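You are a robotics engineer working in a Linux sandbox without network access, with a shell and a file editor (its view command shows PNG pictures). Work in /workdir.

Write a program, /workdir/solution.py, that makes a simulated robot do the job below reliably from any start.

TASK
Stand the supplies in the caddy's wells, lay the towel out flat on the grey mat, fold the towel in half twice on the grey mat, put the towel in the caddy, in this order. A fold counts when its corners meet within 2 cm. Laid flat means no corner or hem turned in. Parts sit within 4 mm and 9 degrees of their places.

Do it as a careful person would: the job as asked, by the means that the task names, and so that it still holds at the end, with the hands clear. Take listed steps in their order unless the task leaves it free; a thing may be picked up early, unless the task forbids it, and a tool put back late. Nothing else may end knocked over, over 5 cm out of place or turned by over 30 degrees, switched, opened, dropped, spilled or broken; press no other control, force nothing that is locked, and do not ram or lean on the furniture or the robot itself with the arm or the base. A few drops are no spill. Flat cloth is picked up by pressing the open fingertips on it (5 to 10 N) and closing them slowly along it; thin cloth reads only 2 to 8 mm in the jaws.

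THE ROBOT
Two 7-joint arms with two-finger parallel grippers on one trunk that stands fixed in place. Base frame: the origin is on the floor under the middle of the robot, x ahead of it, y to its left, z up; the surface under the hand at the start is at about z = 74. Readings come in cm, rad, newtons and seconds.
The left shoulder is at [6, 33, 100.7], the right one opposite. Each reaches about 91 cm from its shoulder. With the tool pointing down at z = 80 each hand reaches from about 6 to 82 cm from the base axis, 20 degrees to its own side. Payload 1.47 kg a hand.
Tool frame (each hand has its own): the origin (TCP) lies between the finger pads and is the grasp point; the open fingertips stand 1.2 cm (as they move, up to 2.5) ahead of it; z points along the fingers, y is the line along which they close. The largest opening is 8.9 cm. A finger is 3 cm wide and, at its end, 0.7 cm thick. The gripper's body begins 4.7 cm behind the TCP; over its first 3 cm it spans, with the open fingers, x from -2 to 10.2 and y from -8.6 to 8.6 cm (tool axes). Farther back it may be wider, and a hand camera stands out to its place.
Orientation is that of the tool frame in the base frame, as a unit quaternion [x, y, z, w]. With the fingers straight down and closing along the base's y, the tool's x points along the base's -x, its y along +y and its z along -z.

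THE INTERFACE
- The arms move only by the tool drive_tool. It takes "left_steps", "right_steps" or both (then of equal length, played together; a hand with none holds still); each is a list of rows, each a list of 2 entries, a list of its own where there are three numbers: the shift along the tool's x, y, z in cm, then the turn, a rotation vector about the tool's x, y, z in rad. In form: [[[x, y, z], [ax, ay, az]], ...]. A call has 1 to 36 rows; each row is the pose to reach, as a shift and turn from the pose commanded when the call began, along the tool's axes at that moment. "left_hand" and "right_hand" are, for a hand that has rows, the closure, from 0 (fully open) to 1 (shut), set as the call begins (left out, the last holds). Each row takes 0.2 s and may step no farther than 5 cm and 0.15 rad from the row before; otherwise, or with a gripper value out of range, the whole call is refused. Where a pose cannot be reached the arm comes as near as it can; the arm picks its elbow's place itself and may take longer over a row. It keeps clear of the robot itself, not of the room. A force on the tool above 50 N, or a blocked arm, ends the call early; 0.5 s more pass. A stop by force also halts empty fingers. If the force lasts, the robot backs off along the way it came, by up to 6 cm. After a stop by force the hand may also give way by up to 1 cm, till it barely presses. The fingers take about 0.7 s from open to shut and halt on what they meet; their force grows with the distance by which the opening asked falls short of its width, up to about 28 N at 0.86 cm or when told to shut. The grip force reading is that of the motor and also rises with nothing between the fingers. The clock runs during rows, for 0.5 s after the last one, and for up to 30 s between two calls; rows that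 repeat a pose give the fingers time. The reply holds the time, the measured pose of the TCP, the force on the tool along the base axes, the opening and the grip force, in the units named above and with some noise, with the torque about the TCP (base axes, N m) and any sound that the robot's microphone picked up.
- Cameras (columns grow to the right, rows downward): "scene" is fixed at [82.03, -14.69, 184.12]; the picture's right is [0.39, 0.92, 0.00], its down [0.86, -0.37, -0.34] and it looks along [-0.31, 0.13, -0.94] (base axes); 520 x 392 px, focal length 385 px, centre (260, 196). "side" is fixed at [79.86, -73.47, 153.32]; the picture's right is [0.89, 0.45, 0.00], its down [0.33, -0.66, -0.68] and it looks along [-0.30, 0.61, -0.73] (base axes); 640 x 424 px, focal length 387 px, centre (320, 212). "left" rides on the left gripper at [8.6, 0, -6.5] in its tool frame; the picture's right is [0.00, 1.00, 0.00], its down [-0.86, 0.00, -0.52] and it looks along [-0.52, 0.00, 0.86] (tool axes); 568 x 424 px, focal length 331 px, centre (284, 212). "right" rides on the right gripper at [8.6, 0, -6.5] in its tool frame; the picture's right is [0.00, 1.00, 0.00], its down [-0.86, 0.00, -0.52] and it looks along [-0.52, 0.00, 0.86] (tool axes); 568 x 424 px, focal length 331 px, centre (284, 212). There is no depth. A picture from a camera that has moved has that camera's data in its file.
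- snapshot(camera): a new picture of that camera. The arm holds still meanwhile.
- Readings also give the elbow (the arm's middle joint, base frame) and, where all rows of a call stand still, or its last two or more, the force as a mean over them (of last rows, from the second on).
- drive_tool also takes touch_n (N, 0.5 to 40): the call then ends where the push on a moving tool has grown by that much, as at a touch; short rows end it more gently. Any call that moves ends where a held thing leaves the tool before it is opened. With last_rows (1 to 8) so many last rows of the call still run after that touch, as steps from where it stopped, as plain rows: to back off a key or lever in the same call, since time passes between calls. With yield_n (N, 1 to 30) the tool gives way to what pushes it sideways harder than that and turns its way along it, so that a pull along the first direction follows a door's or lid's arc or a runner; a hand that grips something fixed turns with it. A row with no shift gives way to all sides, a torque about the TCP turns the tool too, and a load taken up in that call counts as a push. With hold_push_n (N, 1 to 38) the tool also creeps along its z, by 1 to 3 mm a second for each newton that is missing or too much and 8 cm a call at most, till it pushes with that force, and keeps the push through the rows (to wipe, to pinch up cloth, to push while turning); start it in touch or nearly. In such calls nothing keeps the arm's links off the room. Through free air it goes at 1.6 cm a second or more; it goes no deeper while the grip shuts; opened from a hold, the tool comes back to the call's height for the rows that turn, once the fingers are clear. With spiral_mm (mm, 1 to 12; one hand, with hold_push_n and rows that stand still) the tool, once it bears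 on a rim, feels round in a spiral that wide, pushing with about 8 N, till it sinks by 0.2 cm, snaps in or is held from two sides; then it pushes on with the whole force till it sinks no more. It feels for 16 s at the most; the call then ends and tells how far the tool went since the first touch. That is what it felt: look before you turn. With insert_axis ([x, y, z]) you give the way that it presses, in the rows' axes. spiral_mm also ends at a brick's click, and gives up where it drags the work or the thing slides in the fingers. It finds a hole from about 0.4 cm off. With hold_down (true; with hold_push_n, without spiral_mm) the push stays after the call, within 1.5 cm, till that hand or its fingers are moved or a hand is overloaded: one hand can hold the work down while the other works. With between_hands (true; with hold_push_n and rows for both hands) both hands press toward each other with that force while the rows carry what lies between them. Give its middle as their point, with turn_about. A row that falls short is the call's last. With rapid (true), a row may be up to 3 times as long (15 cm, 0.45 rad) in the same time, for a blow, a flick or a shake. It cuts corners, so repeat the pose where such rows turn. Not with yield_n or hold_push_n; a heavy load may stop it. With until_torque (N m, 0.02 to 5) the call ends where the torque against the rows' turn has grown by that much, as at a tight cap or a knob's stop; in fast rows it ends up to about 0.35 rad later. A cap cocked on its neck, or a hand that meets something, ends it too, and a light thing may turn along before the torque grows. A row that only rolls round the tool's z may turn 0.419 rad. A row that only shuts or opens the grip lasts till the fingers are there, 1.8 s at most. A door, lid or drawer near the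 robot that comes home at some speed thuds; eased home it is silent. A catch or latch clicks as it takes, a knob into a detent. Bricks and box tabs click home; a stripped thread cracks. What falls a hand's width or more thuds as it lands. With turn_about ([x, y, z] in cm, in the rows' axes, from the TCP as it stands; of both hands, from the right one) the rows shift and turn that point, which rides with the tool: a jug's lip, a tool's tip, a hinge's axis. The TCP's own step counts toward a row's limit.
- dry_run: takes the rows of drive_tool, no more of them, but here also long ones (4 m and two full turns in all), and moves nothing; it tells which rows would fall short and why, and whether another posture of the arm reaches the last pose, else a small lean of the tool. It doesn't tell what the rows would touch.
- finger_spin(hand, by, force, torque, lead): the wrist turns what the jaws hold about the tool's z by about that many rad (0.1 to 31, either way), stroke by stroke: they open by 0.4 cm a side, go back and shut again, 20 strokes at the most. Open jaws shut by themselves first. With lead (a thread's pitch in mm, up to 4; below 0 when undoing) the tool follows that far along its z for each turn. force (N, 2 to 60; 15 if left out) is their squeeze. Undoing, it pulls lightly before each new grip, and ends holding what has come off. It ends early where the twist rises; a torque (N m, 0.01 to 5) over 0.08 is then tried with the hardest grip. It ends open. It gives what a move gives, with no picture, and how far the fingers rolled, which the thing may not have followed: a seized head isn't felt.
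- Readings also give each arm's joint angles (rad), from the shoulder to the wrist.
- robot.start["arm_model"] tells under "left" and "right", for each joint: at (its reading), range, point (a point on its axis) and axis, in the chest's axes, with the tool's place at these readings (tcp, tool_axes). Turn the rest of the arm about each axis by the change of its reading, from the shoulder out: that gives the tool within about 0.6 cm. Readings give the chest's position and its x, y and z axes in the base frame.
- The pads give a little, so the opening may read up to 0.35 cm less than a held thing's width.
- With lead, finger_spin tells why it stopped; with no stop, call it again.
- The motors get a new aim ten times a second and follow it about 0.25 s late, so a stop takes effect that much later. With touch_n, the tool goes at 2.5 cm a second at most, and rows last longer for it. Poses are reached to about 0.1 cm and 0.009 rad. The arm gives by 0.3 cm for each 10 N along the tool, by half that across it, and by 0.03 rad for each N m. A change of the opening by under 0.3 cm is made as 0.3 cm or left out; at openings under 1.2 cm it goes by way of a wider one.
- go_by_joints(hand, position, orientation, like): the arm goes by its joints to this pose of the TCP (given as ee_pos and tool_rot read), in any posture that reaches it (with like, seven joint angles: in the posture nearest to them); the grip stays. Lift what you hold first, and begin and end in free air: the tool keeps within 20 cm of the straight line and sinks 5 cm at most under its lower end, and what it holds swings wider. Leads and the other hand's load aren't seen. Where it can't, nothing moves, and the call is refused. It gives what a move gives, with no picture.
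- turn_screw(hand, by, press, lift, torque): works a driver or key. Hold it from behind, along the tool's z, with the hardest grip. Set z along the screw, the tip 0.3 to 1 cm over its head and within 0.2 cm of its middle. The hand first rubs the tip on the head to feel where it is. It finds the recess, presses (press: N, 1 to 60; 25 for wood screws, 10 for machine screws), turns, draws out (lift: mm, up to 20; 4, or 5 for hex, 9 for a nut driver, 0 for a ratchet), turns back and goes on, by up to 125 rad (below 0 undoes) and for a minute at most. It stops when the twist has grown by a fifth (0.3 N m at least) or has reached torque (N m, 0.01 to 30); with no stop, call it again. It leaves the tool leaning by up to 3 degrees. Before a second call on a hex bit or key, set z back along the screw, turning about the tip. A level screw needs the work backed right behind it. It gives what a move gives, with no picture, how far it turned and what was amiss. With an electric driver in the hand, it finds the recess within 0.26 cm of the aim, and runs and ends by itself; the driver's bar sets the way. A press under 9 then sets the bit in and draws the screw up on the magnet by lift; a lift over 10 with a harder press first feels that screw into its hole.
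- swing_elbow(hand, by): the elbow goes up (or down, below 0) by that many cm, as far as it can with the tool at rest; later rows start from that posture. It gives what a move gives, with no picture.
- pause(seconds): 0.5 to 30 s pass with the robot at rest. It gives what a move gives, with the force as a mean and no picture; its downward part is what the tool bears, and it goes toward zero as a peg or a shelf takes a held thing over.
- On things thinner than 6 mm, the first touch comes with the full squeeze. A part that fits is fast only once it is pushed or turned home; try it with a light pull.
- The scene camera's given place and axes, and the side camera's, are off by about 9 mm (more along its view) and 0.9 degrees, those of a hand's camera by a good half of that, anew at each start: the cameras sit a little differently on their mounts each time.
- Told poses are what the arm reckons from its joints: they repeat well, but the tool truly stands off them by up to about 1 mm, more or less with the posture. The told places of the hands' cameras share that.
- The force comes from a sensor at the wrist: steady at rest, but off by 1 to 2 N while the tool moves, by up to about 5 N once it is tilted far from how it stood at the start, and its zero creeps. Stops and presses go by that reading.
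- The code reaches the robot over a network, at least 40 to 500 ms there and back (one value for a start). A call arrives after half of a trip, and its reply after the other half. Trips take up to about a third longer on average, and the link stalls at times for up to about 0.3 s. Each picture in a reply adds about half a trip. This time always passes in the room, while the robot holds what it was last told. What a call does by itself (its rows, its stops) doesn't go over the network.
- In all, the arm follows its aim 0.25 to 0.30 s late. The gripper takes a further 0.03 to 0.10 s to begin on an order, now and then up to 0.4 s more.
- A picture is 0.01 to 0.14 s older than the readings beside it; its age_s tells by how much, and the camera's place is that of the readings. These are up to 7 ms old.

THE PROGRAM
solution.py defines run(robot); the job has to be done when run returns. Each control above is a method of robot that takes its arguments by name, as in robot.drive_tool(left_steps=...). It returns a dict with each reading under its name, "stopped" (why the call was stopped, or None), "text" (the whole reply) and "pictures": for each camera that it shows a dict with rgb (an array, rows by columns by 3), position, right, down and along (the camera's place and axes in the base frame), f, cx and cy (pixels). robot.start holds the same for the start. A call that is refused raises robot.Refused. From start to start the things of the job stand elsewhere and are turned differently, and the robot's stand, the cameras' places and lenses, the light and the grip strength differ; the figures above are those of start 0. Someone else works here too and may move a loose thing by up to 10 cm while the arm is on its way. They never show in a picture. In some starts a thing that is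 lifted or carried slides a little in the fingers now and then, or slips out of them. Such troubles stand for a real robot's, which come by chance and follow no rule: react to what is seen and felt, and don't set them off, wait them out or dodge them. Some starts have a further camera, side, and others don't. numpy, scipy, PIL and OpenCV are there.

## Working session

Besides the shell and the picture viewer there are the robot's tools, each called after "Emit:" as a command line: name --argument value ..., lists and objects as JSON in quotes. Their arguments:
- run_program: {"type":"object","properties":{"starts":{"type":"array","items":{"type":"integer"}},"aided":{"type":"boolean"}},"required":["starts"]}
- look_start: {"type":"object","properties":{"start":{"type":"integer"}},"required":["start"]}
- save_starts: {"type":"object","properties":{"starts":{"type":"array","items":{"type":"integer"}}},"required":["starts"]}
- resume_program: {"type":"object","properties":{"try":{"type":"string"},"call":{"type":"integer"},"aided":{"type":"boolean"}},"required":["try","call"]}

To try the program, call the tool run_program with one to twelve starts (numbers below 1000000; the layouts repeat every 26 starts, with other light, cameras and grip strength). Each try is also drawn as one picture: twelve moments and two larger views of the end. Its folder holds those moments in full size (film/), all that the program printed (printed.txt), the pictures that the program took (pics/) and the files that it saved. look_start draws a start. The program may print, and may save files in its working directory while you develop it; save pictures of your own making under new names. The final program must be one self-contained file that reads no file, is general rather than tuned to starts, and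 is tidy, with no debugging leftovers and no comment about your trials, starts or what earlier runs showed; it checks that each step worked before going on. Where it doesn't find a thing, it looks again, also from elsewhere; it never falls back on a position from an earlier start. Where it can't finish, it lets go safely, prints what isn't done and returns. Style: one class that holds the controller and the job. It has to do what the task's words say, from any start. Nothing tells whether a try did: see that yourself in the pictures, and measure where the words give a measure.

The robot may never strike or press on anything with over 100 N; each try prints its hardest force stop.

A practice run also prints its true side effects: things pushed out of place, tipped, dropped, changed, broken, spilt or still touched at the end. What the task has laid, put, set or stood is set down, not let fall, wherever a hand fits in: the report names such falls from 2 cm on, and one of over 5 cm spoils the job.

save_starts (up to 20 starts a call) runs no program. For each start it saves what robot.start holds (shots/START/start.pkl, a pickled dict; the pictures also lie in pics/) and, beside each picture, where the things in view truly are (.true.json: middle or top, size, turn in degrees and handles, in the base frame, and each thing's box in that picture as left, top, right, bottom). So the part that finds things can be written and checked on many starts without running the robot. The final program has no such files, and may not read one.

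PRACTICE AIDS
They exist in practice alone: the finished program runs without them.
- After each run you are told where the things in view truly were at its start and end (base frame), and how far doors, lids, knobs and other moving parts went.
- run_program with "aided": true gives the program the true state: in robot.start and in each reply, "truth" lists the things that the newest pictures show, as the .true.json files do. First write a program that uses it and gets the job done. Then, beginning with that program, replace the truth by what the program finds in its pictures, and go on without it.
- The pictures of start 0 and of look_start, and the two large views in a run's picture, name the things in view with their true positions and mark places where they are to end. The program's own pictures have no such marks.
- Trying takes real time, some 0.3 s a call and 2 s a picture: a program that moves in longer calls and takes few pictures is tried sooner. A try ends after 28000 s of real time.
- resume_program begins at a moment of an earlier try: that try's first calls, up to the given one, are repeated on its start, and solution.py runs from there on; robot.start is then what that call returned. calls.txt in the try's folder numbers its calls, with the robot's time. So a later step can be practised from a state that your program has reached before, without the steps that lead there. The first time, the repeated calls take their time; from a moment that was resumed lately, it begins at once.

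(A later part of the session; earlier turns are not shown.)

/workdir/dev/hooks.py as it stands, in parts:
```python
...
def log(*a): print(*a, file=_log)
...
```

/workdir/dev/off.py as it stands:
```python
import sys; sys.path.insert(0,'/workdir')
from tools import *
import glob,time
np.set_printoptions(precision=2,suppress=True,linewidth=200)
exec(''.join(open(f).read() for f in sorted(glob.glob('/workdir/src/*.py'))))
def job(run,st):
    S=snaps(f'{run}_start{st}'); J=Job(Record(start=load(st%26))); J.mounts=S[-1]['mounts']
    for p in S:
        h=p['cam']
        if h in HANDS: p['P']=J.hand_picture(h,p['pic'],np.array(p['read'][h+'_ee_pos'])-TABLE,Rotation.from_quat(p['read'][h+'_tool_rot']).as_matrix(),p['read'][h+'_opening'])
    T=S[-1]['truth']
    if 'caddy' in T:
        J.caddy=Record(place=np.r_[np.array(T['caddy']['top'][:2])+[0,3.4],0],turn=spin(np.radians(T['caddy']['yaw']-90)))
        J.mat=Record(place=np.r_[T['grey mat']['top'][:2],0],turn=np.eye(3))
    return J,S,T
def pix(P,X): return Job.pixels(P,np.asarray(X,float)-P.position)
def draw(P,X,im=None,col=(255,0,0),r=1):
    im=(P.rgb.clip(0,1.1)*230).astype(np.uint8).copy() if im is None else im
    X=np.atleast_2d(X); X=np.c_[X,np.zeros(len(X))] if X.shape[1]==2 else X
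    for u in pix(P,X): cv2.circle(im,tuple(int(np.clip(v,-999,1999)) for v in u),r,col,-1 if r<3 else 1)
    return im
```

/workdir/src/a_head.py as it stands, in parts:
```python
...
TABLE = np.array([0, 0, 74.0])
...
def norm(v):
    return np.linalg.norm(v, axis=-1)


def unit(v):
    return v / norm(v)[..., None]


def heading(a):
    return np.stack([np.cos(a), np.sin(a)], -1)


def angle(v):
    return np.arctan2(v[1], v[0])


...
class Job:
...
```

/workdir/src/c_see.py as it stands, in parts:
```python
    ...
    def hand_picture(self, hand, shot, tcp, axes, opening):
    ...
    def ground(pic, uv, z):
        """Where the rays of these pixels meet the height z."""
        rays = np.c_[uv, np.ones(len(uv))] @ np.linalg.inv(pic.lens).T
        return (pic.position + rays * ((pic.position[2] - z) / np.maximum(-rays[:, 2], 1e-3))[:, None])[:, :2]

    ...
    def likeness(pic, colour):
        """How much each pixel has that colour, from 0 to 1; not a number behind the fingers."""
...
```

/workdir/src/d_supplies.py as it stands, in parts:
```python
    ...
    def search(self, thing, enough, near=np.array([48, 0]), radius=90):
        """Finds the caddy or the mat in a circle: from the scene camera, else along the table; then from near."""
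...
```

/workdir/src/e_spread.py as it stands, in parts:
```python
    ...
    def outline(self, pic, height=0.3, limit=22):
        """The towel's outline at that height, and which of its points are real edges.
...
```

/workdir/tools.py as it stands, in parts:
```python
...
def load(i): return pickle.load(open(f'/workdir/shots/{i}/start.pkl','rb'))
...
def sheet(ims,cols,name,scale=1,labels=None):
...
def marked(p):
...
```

```bash
cd /workdir && cat > dev/t27.py <<'E'
exec(open('/workdir/dev/off.py').read())
import pickle
rows=pickle.load(open('/tmp/stacks.pkl','rb'))
def P_of(f):
    p=pickle.load(open(f,'rb')); h=p['cam']; p['pic']['rgb']=cv2.imdecode(p['pic']['rgb'],1)
    J=Job(Record(start={})); J.mounts=p['mounts']; tcp=np.array(p['read'][h+'_ee_pos'])-TABLE; ax=Rotation.from_quat(p['read'][h+'_tool_rot']).as_matrix()
    return J,J.hand_picture(h,p['pic'],tcp,ax,p['read'][h+'_opening']),p,tcp,ax
if __name__=='__main__':
    sel=eval(sys.argv[1]); ims=[];lab=[]
    for k in sel:
        R,n,f=rows[k]; J,P,p,tcp,ax=P_of(f)
        im=marked(p)[120:,110:470]
        c=np.nan_to_num(J.likeness(P,'crease'))[120:,110:470]
        ims+= [im,np.clip(c*20,0,255)]; lab+=[f'{n} {R:.1f}','']
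    sheet(ims,8,'v/a.png',.62,lab)
E
python3 dev/t27.py "[0,5,8,14,17,20,26,28,33,38,41,44,47,55,61,70,80,90,100,107]"
```

```text
(no output)
```

View /workdir/v/a.png

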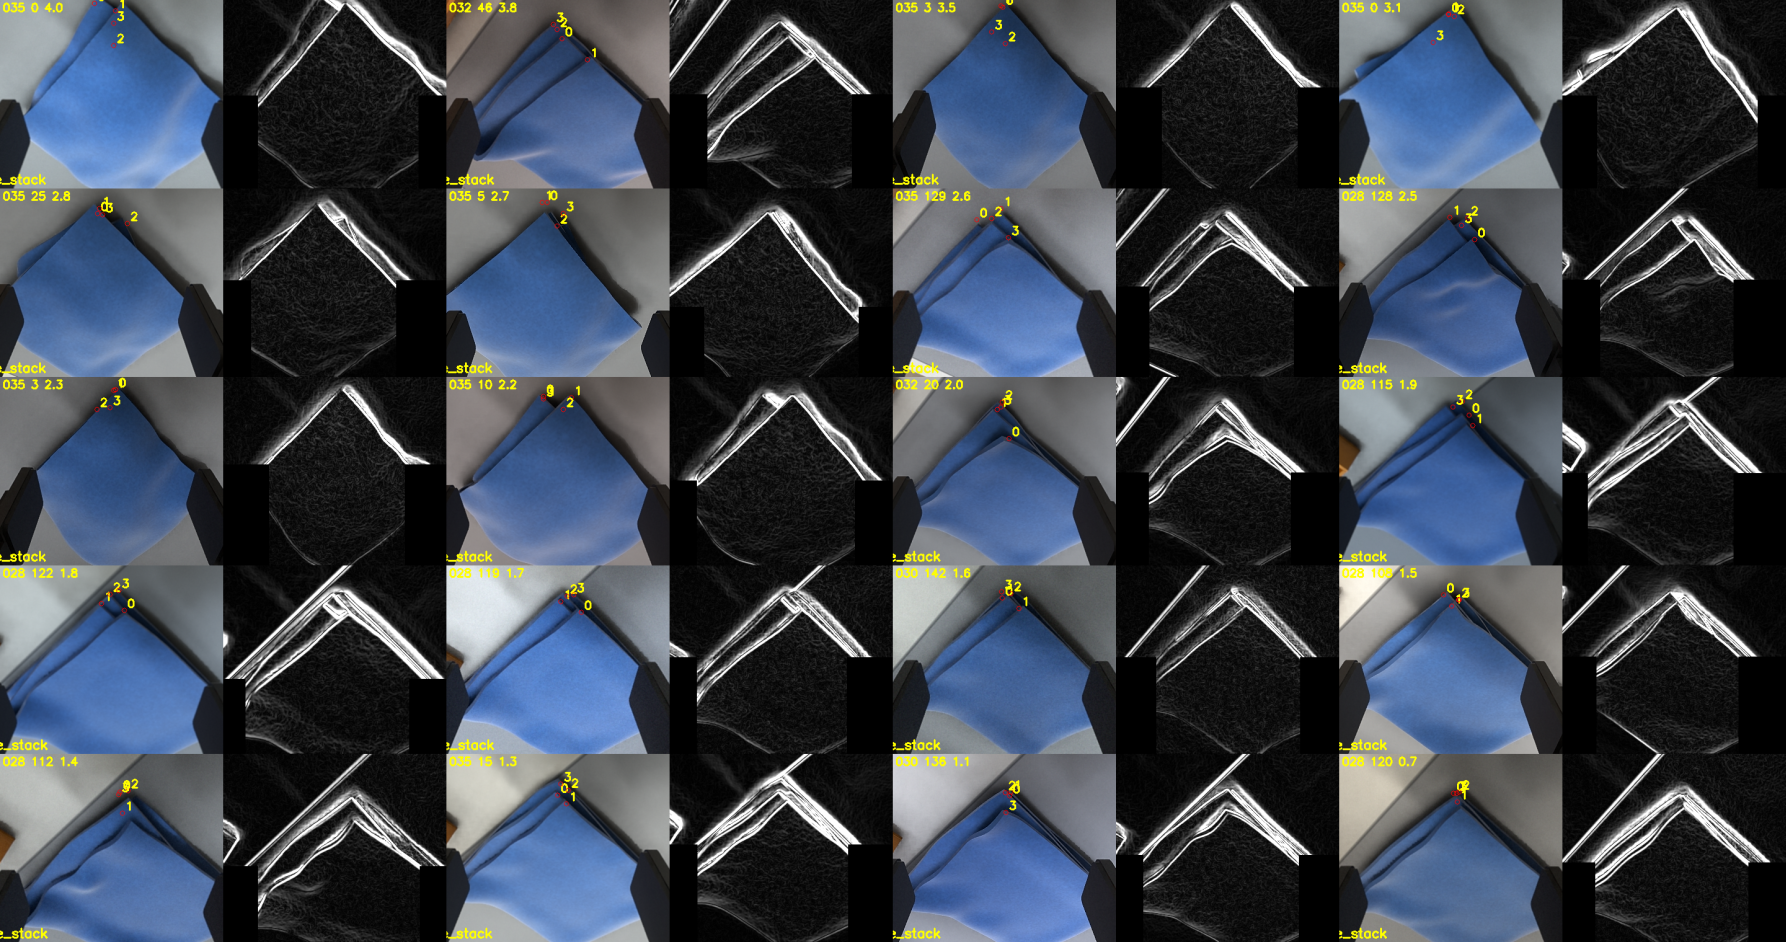

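```bash
cd /workdir && cat > dev/t28.py <<'E'
__name__='x'
exec(open('/workdir/dev/t27.py').read())
seen=set(); first=[]
for R,n,f in sorted(rows,key=lambda r:r[2]):
    if n.startswith('035') and n in seen: continue
    seen.add(n); first.append((R,n,f))
first.sort(key=lambda r:-r[0])
ims=[];lab=[];out=[]
for R,n,f in first:
    J,P,p,tcp,ax=P_of(f)
    outward=unit(ax[:2,0]); inward=-outward; corner=tcp[:2]+2.5*outward
    J.caddy=Record(place=np.array([0,500,0]),turn=np.eye(3))
    res=[]
    s=J.outline(P,0.5); near=s.points[s.real&(norm(s.points-corner)<7)]
    tip=near[np.argmax(near@outward)]
    hems=heading(angle(outward)+np.array([-1,1])*np.pi/4)
    sq=(near[norm(near-tip)<2.5]@hems.T).max(0)@hems
    for th in (4,6,9):
        smooth=((J.likeness(P,'crease')<th)&(J.likeness(P,'blue')>0.5)).astype(np.uint8)
        smooth=cv2.morphologyEx(cv2.medianBlur(smooth,3),cv2.MORPH_OPEN,np.ones((5,5),np.uint8))
        uv=max(cv2.findContours(smooth,cv2.RETR_EXTERNAL,cv2.CHAIN_APPROX_NONE)[0],key=cv2.contourArea)[:,0]
        pts=J.ground(P,uv,1.3); top=pts[np.argmax(pts@outward)]
        res+=[norm(top-tip)]
        if th==6:
            im=draw(P,np.c_[pts,pts[:,0]*0+1.3]); draw(P,[*top,1.3],im,(255,255,0),5); draw(P,[*tip,.5],im,(0,255,0),5); T0=top
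    T=p['truth'].get('towel'); e=''
    if T:
        C=np.array(T['own_corners'])-TABLE; o=np.argsort(C[:,2]); e=f'z{C[o,2]} topErr{(T0-C[o[-1],:2])@hems.T} true top-outer {norm(C[o[-1],:2]-C[:,:2]).max():.1f}'
    print(f'{R:.1f}',n,np.array(res),e)
    ims.append(im[100:350,130:430]); lab.append(f'{n} {R:.1f} {res[1]:.1f}')
sheet(ims,10,'v/a.png',.6,lab)
E
python3 dev/t28.py
```

```text
3.8 032 46 [4.37 4.37 4.37] z[0.3 1.2 1.7 2. ] topErr[-0.26 -0.94] true top-outer 3.8
2.6 035 129 [2.54 2.49 2.48] z[0.3 0.7 1.4 2.6] topErr[-0.87 -0.82] true top-outer 2.6
2.5 028 128 [1.99 1.38 1.38] z[0.3 0.8 1.  1.7] topErr[-0.35  2.33] true top-outer 2.5
2.0 032 20 [3.4  3.35 0.57] z[0.3 0.8 1.4 3.1] topErr[-1.16 -1.13] true top-outer 2.0
1.9 028 115 [2.18 2.18 1.07] z[0.3 1.  1.5 2. ] topErr[-0.38 -0.64] true top-outer 1.9
1.8 035 11 [2.05 2.05 2.01] z[0.3 0.8 1.4 2. ] topErr[-0.35 -0.76] true top-outer 1.8
1.8 028 122 [1.77 1.64 1.62] z[0.3 1.  1.5 2. ] topErr[-1.1   1.49] true top-outer 1.8
1.8 028 128 [0.36 0.36 0.35] z[0.3 1.  1.5 2.8] topErr[0.85 1.11] true top-outer 1.8
1.7 035 0 [2.01 2.03 1.1 ] z[0.3 0.9 1.8 2.2] topErr[-0.44 -0.96] true top-outer 1.7
1.7 028 119 [1.64 1.57 1.18] z[0.5 1.  1.5 2. ] topErr[-0.34 -0.73] true top-outer 1.7
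1.7 030 176 [2.62 2.62 2.64] z[0.3 0.9 1.4 3.1] topErr[-0.86 -1.24] true top-outer 1.7
1.7 030 150 [1.59 1.54 1.54] z[0.3 0.9 1.3 2. ] topErr[-0.18 -0.54] true top-outer 1.7
1.6 030 142 [1.4  1.4  0.52] z[0.4 0.9 1.5 2. ] topErr[-0.28 -0.44] true top-outer 1.6
1.6 028 143 [2.02 1.97 1.97] z[0.3 0.9 1.6 2. ] topErr[-0.31 -0.7 ] true top-outer 1.6
1.6 030 142 [2.46 0.63 0.56] z[0.3 0.8 1.3 2.6] topErr[-0.14  1.43] true top-outer 1.6
1.6 030 131 [1.49 1.12 1.11] z[0.3 1.  1.5 2. ] topErr[-0.76  1.29] true top-outer 1.6
1.6 028 120 [1.52 1.55 1.43] z[0.3 0.7 1.4 2.1] topErr[-0.37 -0.67] true top-outer 1.6
1.6 028 122 [1.64 1.57 0.76] z[0.3 0.8 1.5 1.9] topErr[-0.27 -0.37] true top-outer 1.6
1.5 028 108 [0.91 0.91 0.29] z[0.3 0.9 1.4 2. ] topErr[-0.31 -0.6 ] true top-outer 0.9
1.5 030 154 [2.24 2.18 2.18] z[0.3 0.8 1.4 2.1] topErr[-0.51 -0.78] true top-outer 1.5
1.5 030 134 [1.59 0.26 0.26] z[0.3 1.  1.5 2. ] topErr[-0.77  1.11] true top-outer 1.5
1.5 030 169 [2.06 0.29 0.24] z[0.3 0.9 1.5 2.2] topErr[-0.17  0.98] true top-outer 1.5
1.5 030 154 [2.21 2.14 2.15] z[0.3 0.8 1.6 2.1] topErr[-0.52 -0.69] true top-outer 1.5
1.5 028 115 [1.52 1.52 0.85] z[0.3 0.8 1.3 2. ] topErr[-0.48 -0.6 ] true top-outer 1.5
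1.4 030 169 [0.63 0.29 0.34] z[0.3 1.  1.5 2.1] topErr[0.33 1.19] true top-outer 1.4
1.4 030 131 [1.65 1.57 0.52] z[0.5 0.9 1.5 2.1] topErr[-0.33 -0.66] true top-outer 1.4
1.4 028 112 [2.12 0.59 0.6 ] z[0.3 0.8 1.4 2.2] topErr[0.71 0.86] true top-outer 1.4
1.4 035 25 [1.85 1.77 1.85] z[0.3 0.9 1.4 2. ] topErr[-0.42 -0.55] true top-outer 1.4
1.4 035 7 [1.88 1.8  1.82] z[0.3 0.9 1.4 2. ] topErr[-0.35 -0.65] true top-outer 1.4
1.4 028 116 [1.48 1.44 0.34] z[0.3 0.8 1.3 2. ] topErr[-0.33 -0.38] true top-outer 1.4
1.4 028 127 [1.54 0.34 0.34] z[0.3 0.8 1.3 2. ] topErr[-0.17  1.46] true top-outer 1.4
1.4 030 136 [1.65 1.65 0.56] z[0.4 1.  1.6 2.1] topErr[-0.49 -0.61] true top-outer 1.4
1.3 035 5 [1.63 1.58 1.53] z[0.3 0.9 1.4 2. ] topErr[-0.52 -0.58] true top-outer 1.3
1.3 035 15 [1.94 1.87 1.89] z[0.4 1.1 1.5 2.1] topErr[-0.5  -0.71] true top-outer 1.3
1.3 030 147 [1.85 0.25 0.2 ] z[0.3 0.8 1.4 2.1] topErr[0.03 0.87] true top-outer 1.3
1.2 030 144 [1.11 0.35 0.47] z[0.3 1.  1.5 2. ] topErr[-0.14  0.66] true top-outer 1.2
1.2 035 9 [1.66 1.59 1.52] z[0.3 0.9 1.5 2.1] topErr[-0.3  -0.73] true top-outer 1.2
1.2 035 10 [1.59 1.54 0.37] z[0.3 0.9 1.4 2.1] topErr[-0.53 -0.56] true top-outer 1.2
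1.1 028 127 [0.42 0.34 0.32] z[0.3 0.9 1.5 2. ] topErr[-0.34  0.98] true top-outer 1.1
1.1 032 72 [1.71 1.42 0.29] z[0.3 1.  1.6 2.2] topErr[-0.48 -0.43] true top-outer 1.1
1.1 030 136 [1.85 1.56 1.51] z[0.3 0.9 1.5 2.7] topErr[-0.46 -0.81] true top-outer 1.1
1.0 035 6 [0.19 0.12 0.28] z[0.3 0.9 1.5 2.1] topErr[-0.    0.82] true top-outer 1.0
0.9 032 155 [1.45 1.45 1.48] z[0.3 1.  1.5 2.3] topErr[-0.45 -0.78] true top-outer 0.9
0.9 035 3 [1.34 1.35 1.28] z[0.3 0.8 1.4 2.4] topErr[-0.41 -1.  ] true top-outer 0.8
0.7 028 120 [0.97 0.91 0.93] z[0.3 0.9 1.5 2.1] topErr[-0.5  -0.86] true top-outer 0.5
-1.0 036 200 [1.52 0.23 0.23] 
-1.0 036 201 [1.53 0.68 0.77] 
-1.0 036 201 [1.79 0.89 0.88] 
-1.0 036 202 [3.23 3.23 0.34] 
-1.0 036 203 [1.52 1.52 1.06] 
-1.0 036 204 [1.52 1.46 1.46] 
-1.0 036 204 [1.24 1.17 1.11] 
-1.0 036 205 [0.67 0.12 0.32] 
-1.0 036 206 [3.83 0.27 0.27] 
-1.0 036 206 [1.34 1.28 0.48] 
-1.0 036 207 [2.85 2.77 0.99] 
-1.0 036 208 [1.66 1.63 1.63] 
-1.0 036 209 [1.65 0.72 0.72] 
-1.0 036 210 [1.33 1.33 0.68] 
-1.0 036 211 [1.45 1.38 1.38] 
```

View /workdir/v/a.png

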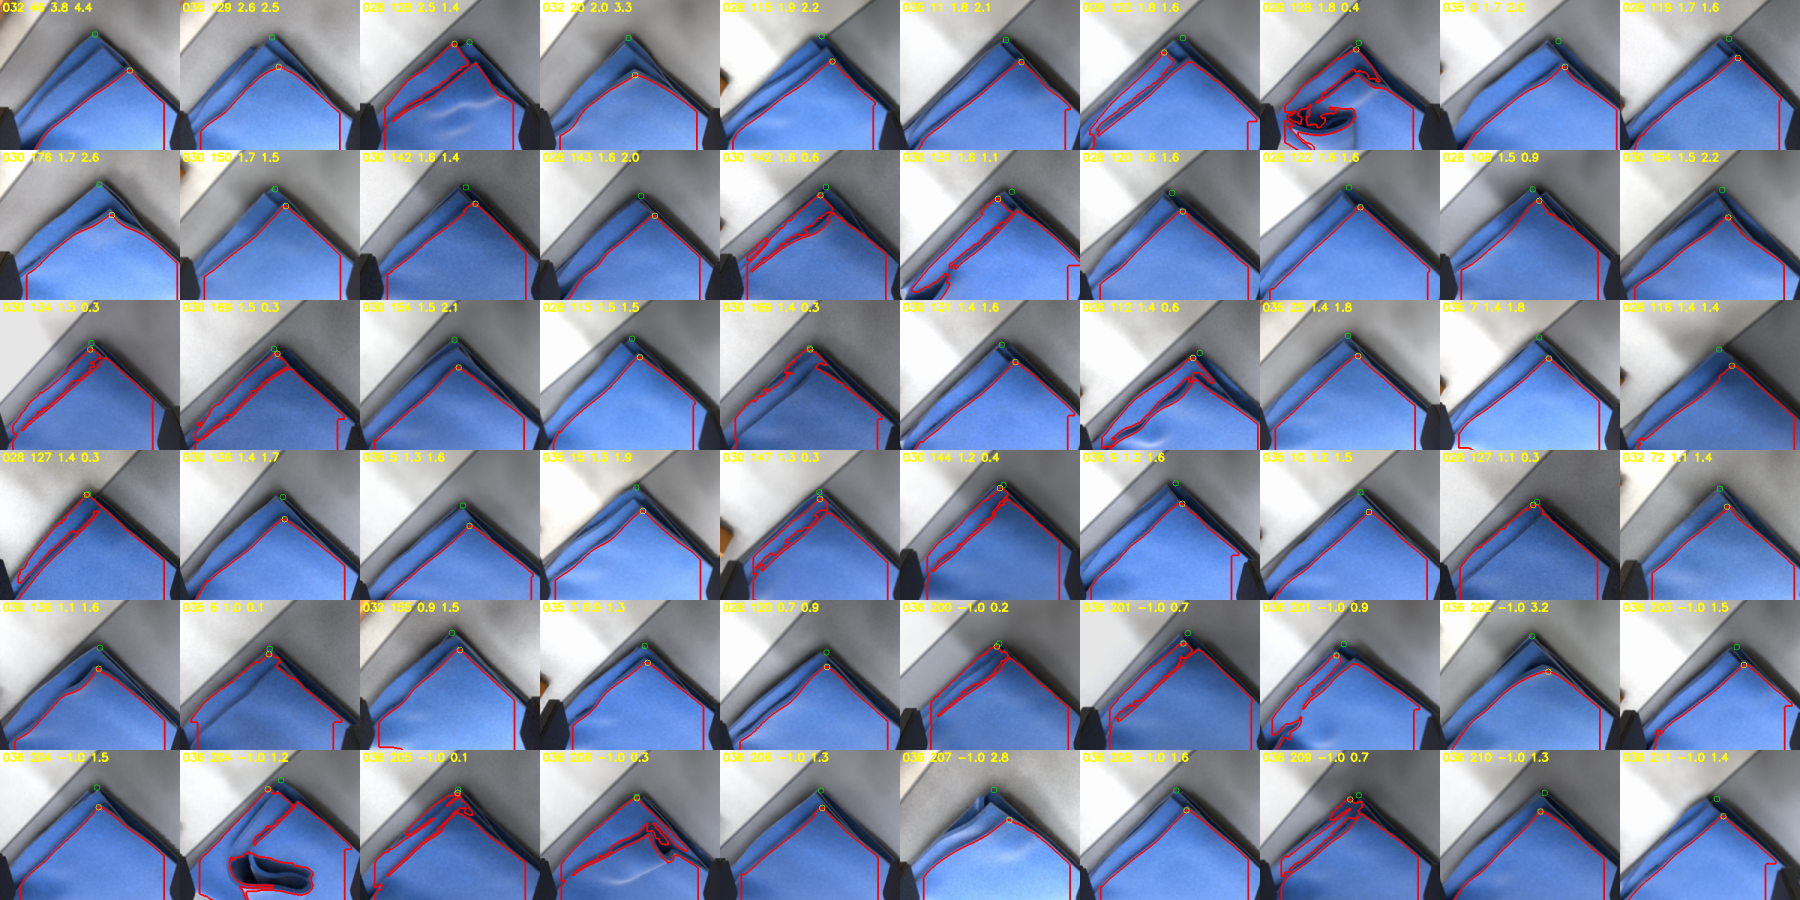

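```bash
cd /workdir && cat > dev/t28.py <<'E'
__name__='x'
exec(open('/workdir/dev/t27.py').read())
seen=set(); first=[]
for R,n,f in sorted(rows,key=lambda r:r[2]):
    if n.startswith('035') and n in seen: continue
    seen.add(n); first.append((R,n,f))
first.sort(key=lambda r:-r[0])
ims=[];lab=[];out=[]
for R,n,f in first:
    J,P,p,tcp,ax=P_of(f)
    outward=unit(ax[:2,0]); inward=-outward; corner=tcp[:2]+2.5*outward
    J.caddy=Record(place=np.array([0,500,0]),turn=np.eye(3))
    res=[]
    s=J.outline(P,0.3); near=s.points[s.real&(norm(s.points-corner)<7)]
    tip=near[np.argmax(near@outward)]
    hems=heading(angle(outward)+np.array([-1,1])*np.pi/4)
    for th,k in ((3.5,7),(4,7),(4,11),(5,11)):
        smooth=((J.likeness(P,'crease')<th)&(J.likeness(P,'blue')>0.5)).astype(np.uint8)
        smooth=cv2.morphologyEx(cv2.medianBlur(smooth,3),cv2.MORPH_OPEN,np.ones((k,k),np.uint8))
        uv=max(cv2.findContours(smooth,cv2.RETR_EXTERNAL,cv2.CHAIN_APPROX_NONE)[0],key=cv2.contourArea)[:,0]
        pts=J.ground(P,uv,2.4); top=pts[np.argmax(pts@outward)]
        res+=[norm(top-tip)]
        if (th,k)==(4,7):
            im=draw(P,np.c_[pts,pts[:,0]*0+2.4]); draw(P,[*top,2.4],im,(255,255,0),5); draw(P,[*tip,.3],im,(0,255,0),5); T0=top
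    T=p['truth'].get('towel'); e=''
    if T:
        C=np.array(T['own_corners'])-TABLE; o=np.argsort(C[:,2]); e=f'z{C[o[-1],2]:.1f} topErr{(T0-C[o[-1],:2])@hems.T} botErr{(tip-C[o[0],:2])@hems.T} {norm(C[o[-1],:2]-C[:,:2]).max():.1f}'
    print(f'{R:.1f}',n,np.array(res).round(1),e)
    ims.append(im[100:350,130:430]); lab.append(f'{n} {R:.1f} {res[1]:.1f}')
sheet(ims,10,'v/a.png',.6,lab)
E
python3 dev/t28.py
```

```text
3.8 032 46 [3.8 3.8 4.  3.9] z2.0 topErr[ 0.04 -0.36] botErr[0.05 0.29] 3.8
2.6 035 129 [1.8 1.8 1.8 1.8] z2.6 topErr[-0.5  -0.33] botErr[ 1.87 -0.87] 2.6
2.5 028 128 [1.3 1.3 1.4 1.4] z1.7 topErr[ 0.   -0.09] botErr[0.73 0.06] 2.5
2.0 032 20 [2.6 2.6 2.7 2.7] z3.1 topErr[-0.74 -0.62] botErr[0.15 0.23] 2.0
1.9 028 115 [1.6 1.6 1.7 1.7] z2.0 topErr[-0.04 -0.2 ] botErr[-0.12 -0.12] 1.9
1.8 035 11 [1.5 1.5 1.6 1.6] z2.0 topErr[-0.04 -0.27] botErr[0.34 0.44] 1.8
1.8 028 122 [1.4 1.2 1.2 1.2] z2.0 topErr[ 0.14 -0.11] botErr[0.03 0.12] 1.8
1.8 028 128 [2.3 2.2 2.4 2.4] z2.8 topErr[-0.46 -0.51] botErr[-0.04 -0.04] 1.8
1.7 035 0 [1.3 1.3 1.5 1.5] z2.2 topErr[-0.15 -0.39] botErr[-0.07  0.07] 1.7
1.7 028 119 [1.  1.  1.1 1.1] z2.0 topErr[-0.03 -0.26] botErr[-0.13 -0.2 ] 1.7
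1.7 030 176 [2.  2.  2.2 2.1] z3.1 topErr[-0.49 -0.78] botErr[ 0.65 -0.04] 1.7
1.7 030 150 [1.1 1.1 1.3 1.3] z2.0 topErr[ 0.13 -0.18] botErr[0.37 0.13] 1.7
1.6 030 142 [0.9 0.9 1.  1. ] z2.0 topErr[ 0.02 -0.02] botErr[-0.06  0.07] 1.6
1.6 028 143 [1.4 1.4 1.7 1.6] z2.0 topErr[-0.1  -0.23] botErr[-0.11 -0.1 ] 1.6
1.6 030 142 [2.  2.  2.  1.9] z2.6 topErr[-0.18 -0.55] botErr[ 0.04 -0.15] 1.6
1.6 030 131 [0.9 0.9 1.  1. ] z2.0 topErr[-0.02 -0.23] botErr[-0.05  0.01] 1.6
1.6 028 120 [1.  1.  1.2 1.1] z2.1 topErr[-0.   -0.22] botErr[-0.   -0.12] 1.6
1.6 028 122 [1.2 1.2 1.3 1.3] z1.9 topErr[ 0.15 -0.08] botErr[ 0.05 -0.01] 1.6
1.5 028 108 [0.6 0.6 0.7 0.7] z2.0 topErr[ 0.04 -0.26] botErr[-0.54  0.86] 0.9
1.5 030 154 [1.5 1.5 1.7 1.7] z2.1 topErr[-0.16 -0.35] botErr[-0.15 -0.07] 1.5
1.5 030 134 [1.2 1.1 1.1 0.3] z2.0 topErr[-0.28  0.1 ] botErr[-0.47  0.66] 1.5
1.5 030 169 [1.5 1.5 1.6 1.7] z2.2 topErr[-0.1  -0.27] botErr[-0.93  0.86] 1.5
1.5 030 154 [1.5 1.5 1.6 1.6] z2.1 topErr[-0.08 -0.27] botErr[-0.23  0.57] 1.5
1.5 028 115 [1.4 1.  1.5 1.2] z2.0 topErr[-0.1  -0.23] botErr[-0.3  0.1] 1.5
1.4 030 169 [1.  0.8 1.1 0.8] z2.1 topErr[0.76 0.9 ] botErr[-0.69  1.07] 1.4
1.4 030 131 [1.2 1.2 1.3 1.4] z2.1 topErr[ 0.   -0.27] botErr[-0.56  0.44] 1.4
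1.4 028 112 [1.3 1.3 1.4 1.4] z2.2 topErr[-0.01 -0.38] botErr[-0.01  0.04] 1.4
1.4 035 25 [1.3 1.3 1.4 1.4] z2.0 topErr[-0.04 -0.19] botErr[0.05 0.21] 1.4
1.4 035 7 [1.3 1.3 1.4 1.5] z2.0 topErr[-0.01 -0.3 ] botErr[-0.   -0.09] 1.4
1.4 028 116 [0.9 0.9 0.9 0.9] z2.0 topErr[-0.07  0.12] botErr[-0.18  0.68] 1.4
1.4 028 127 [1.  1.  0.9 0.9] z2.0 topErr[-0.08  0.13] botErr[-0.39  0.86] 1.4
1.4 030 136 [0.9 0.9 1.1 1. ] z2.1 topErr[-0.06 -0.16] botErr[-0.07  0.05] 1.4
1.3 035 5 [0.8 0.8 0.9 0.9] z2.0 topErr[-0.16 -0.  ] botErr[-0.01  0.07] 1.3
1.3 035 15 [1.3 1.3 1.4 1.4] z2.1 topErr[-0.11 -0.38] botErr[-0.1   0.81] 1.3
1.3 030 147 [1.1 1.1 1.2 1.2] z2.1 topErr[-0.2  -0.09] botErr[-0.18  0.6 ] 1.3
1.2 030 144 [0.5 0.5 0.7 0.6] z2.0 topErr[-0.3  -0.09] botErr[-0.26 -0.2 ] 1.2
1.2 035 9 [1.  1.  1.1 1.1] z2.1 topErr[ 0.06 -0.35] botErr[-0.12  0.08] 1.2
1.2 035 10 [0.9 0.9 1.  0.9] z2.1 topErr[-0.27 -0.08] botErr[0.21 0.62] 1.2
1.1 028 127 [0.6 0.6 0.6 0.4] z2.0 topErr[-0.17  0.05] botErr[-0.14 -0.1 ] 1.1
1.1 032 72 [1.1 1.1 1.1 1.1] z2.2 topErr[-0.29 -0.18] botErr[-0.42  0.13] 1.1
1.1 030 136 [1.1 1.1 1.2 1.1] z2.7 topErr[-0.14 -0.57] botErr[0.24 0.25] 1.1
1.0 035 6 [0.9 0.9 0.9 0.9] z2.1 topErr[-0.18 -0.04] botErr[-0.39  0.11] 1.0
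0.9 032 155 [1.  1.  1.1 1.1] z2.3 topErr[-0.1  -0.45] botErr[0.22 0.46] 0.9
0.9 035 3 [0.7 0.7 0.8 0.8] z2.4 topErr[-0.04 -0.56] botErr[-0.04  0.26] 0.8
0.7 028 120 [0.3 0.3 0.3 0.3] z2.1 topErr[-0.1  -0.48] botErr[-0.05 -0.08] 0.5
-1.0 036 200 [1.1 1.1 1.2 1.2] 
-1.0 036 201 [0.9 0.9 0.9 0.8] 
-1.0 036 201 [1.3 1.4 1.6 0.5] 
-1.0 036 202 [2.5 2.5 2.7 2.7] 
-1.0 036 203 [0.8 0.8 0.8 0.8] 
-1.0 036 204 [0.8 0.8 0.9 0.9] 
-1.0 036 204 [0.6 0.6 0.7 0.7] 
-1.0 036 205 [1.1 0.3 1.1 1.1] 
-1.0 036 206 [3.  3.  3.1 0.7] 
-1.0 036 206 [0.8 0.7 0.8 0.8] 
-1.0 036 207 [2.1 2.1 2.3 2.2] 
-1.0 036 208 [1.1 1.1 1.1 1.1] 
-1.0 036 209 [0.9 0.9 1.1 1.1] 
-1.0 036 210 [0.8 0.8 0.9 0.9] 
-1.0 036 211 [0.9 0.9 1.  0.9] 
```

```bash
cd /workdir && cat > dev/t29.py <<'E'
import re,glob,sys
rows=[]
for d in sorted(sum([glob.glob(f'runs/{r}_start*') for r in sys.argv[1:]],[])):
    L=open(d+'/log.txt').read().split('\n')
    for i,l in enumerate(L):
        if '<take_stack True' in l:
            o=lambda s: float(re.search(r'>([\d.]+) ',s).group(1))
            b=[o(x) for x in L[i-8:i] if 'drive' in x][-1]; a=[o(x) for x in L[i:i+9] if 'drive' in x][:2]
            r=[x for x in L[i:i+40] if '<lies_in_bin' in x]
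            rows.append((round(a[0]/b,2),d[5:],b,a,r[:1]))
for r in sorted(rows): print(*r)
E
python3 dev/t29.py 028 030 032 036; python3 dev/t25.py 028 030 032 | cut -c1-24 | tr '\n' '|'
```

```text
0.67 036_start201 1.09 [0.73, 0.67] [' <lies_in_bin False']
0.73 030_start136 0.93 [0.68, 0.68] [' <lies_in_bin True']
0.76 036_start204 1.09 [0.83, 0.81] [' <lies_in_bin False']
0.77 036_start204 0.88 [0.68, 0.68] [' <lies_in_bin True']
0.78 028_start115 0.96 [0.75, 0.75] [' <lies_in_bin True']
0.78 030_start142 0.94 [0.73, 0.73] [' <lies_in_bin True']
0.81 030_start147 0.73 [0.59, 0.59] [' <lies_in_bin True']
0.81 030_start169 1.08 [0.88, 0.88] [' <lies_in_bin True']
0.84 028_start120 1.15 [0.97, 0.97] [' <lies_in_bin True']
0.84 030_start154 1.24 [1.04, 1.04] [' <lies_in_bin True']
0.84 032_start155 1.04 [0.87, 0.87] [' <lies_in_bin True']
0.84 036_start201 1.09 [0.92, 0.95] [' <lies_in_bin True']
0.85 028_start108 0.84 [0.71, 0.67] [' <lies_in_bin True']
0.85 028_start115 1.04 [0.88, 0.88] [' <lies_in_bin True']
0.85 030_start131 1.13 [0.96, 0.96] [' <lies_in_bin True']
0.85 036_start202 1.09 [0.93, 0.93] [' <lies_in_bin True']
0.85 036_start211 1.04 [0.88, 0.88] [' <lies_in_bin True']
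0.86 028_start143 1.12 [0.96, 0.96] [' <lies_in_bin True']
0.86 030_start154 0.88 [0.76, 0.76] [' <lies_in_bin True']
0.86 030_start169 0.88 [0.76, 0.76] [' <lies_in_bin True']
0.86 036_start210 1.01 [0.87, 0.87] [' <lies_in_bin True']
0.87 028_start112 0.84 [0.73, 0.73] [' <lies_in_bin True']
0.87 028_start120 0.92 [0.8, 0.8] [' <lies_in_bin True']
0.87 028_start127 1.15 [1.0, 1.0] [' <lies_in_bin True']
0.87 028_start128 0.78 [0.68, 0.68] [' <lies_in_bin True']
0.87 030_start142 1.05 [0.91, 0.91] [' <lies_in_bin True']
0.87 036_start205 0.97 [0.84, 0.84] [' <lies_in_bin True']
0.87 036_start206 1.05 [0.91, 0.91] [' <lies_in_bin True']
0.88 028_start122 0.89 [0.78, 0.78] [' <lies_in_bin True']
0.88 030_start131 0.99 [0.87, 0.87] [' <lies_in_bin True']
0.88 032_start46 1.04 [0.92, 0.92] [' <lies_in_bin True']
0.88 036_start208 0.99 [0.87, 0.87] [' <lies_in_bin True']
0.89 028_start122 1.0 [0.89, 0.89] [' <lies_in_bin True']
0.89 030_start136 0.95 [0.85, 0.85] [' <lies_in_bin True']
0.89 030_start176 1.03 [0.92, 0.92] [' <lies_in_bin True']
0.9 030_start144 1.25 [1.13, 1.13] [' <lies_in_bin True']
0.9 036_start203 1.28 [1.15, 1.15] [' <lies_in_bin True']
0.9 036_start207 1.15 [1.04, 1.04] [' <lies_in_bin True']
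0.91 028_start116 1.09 [0.99, 0.99] [' <lies_in_bin True']
0.91 032_start20 1.27 [1.16, 1.16] [' <lies_in_bin True']
0.92 036_start209 1.08 [0.99, 0.99] [' <lies_in_bin True']
0.93 030_start134 1.47 [1.36, 1.36] [' <lies_in_bin True']
0.93 030_start150 1.28 [1.19, 1.19] [' <lies_in_bin True']
0.93 036_start200 1.25 [1.16, 1.16] [' <lies_in_bin True']
0.94 028_start119 0.99 [0.93, 0.93] [' <lies_in_bin True']
0.95 032_start72 1.15 [1.09, 1.09] [' <lies_in_bin True']
0.96 028_start127 1.12 [1.08, 1.08] [' <lies_in_bin True']
1.0 036_start206 1.08 [1.08, 1.08] [' <lies_in_bin False']
1.02 028_start128 1.24 [1.27, 1.27] [' <lies_in_bin True']
15.1 028 127 0.8 0.6 [15|3.4 032 46 0.7 0.6 [16.7|3.2 030 131 2.4 2.4 [16.|2.6 032 20 1.0 1.0 [15.8|2.5 030 154 1.4 1.4 [15.|2.5 028 143 1.7 1.7 [16.|2.2 032 155 1.0 1.0 [16.|2.1 028 116 1.1 1.1 [16.|2.1 028 119 0.8 0.8 [16.|2.0 028 127 1.8 1.8 [16.|2.0 028 128 1.2 1.2 [15.|1.9 030 150 1.2 1.2 [16.|1.9 028 108 0.4 0.4 [16.|1.9 030 134 1.3 0.7 [16.|1.8 032 72 1.1 0.8 [15.7|1.5 028 120 0.6 0.6 [16.|1.5 030 136 0.6 0.6 [16.|1.5 028 115 1.0 1.0 [16.|1.4 030 176 1.3 0.7 [14.|1.4 028 112 0.9 0.5 [16.|1.3 030 144 0.9 0.9 [15.|1.2 030 131 1.0 0.5 [16.|1.2 030 169 0.6 0.6 [15.|1.2 028 128 0.9 0.8 [15.|1.1 028 120 0.8 0.5 [16.|1.0 030 136 0.5 0.5 [15.|1.0 030 154 2.0 0.6 [15.|1.0 030 169 0.7 0.7 [16.|1.0 030 142 1.0 1.0 [16.|0.8 030 142 0.5 0.5 [15.|0.8 030 147 0.6 0.6 [16.|0.7 028 122 0.8 0.6 [16.|0.7 028 115 0.7 0.7 [17.|0.6 028 122 0.7 0.7 [16.|
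```

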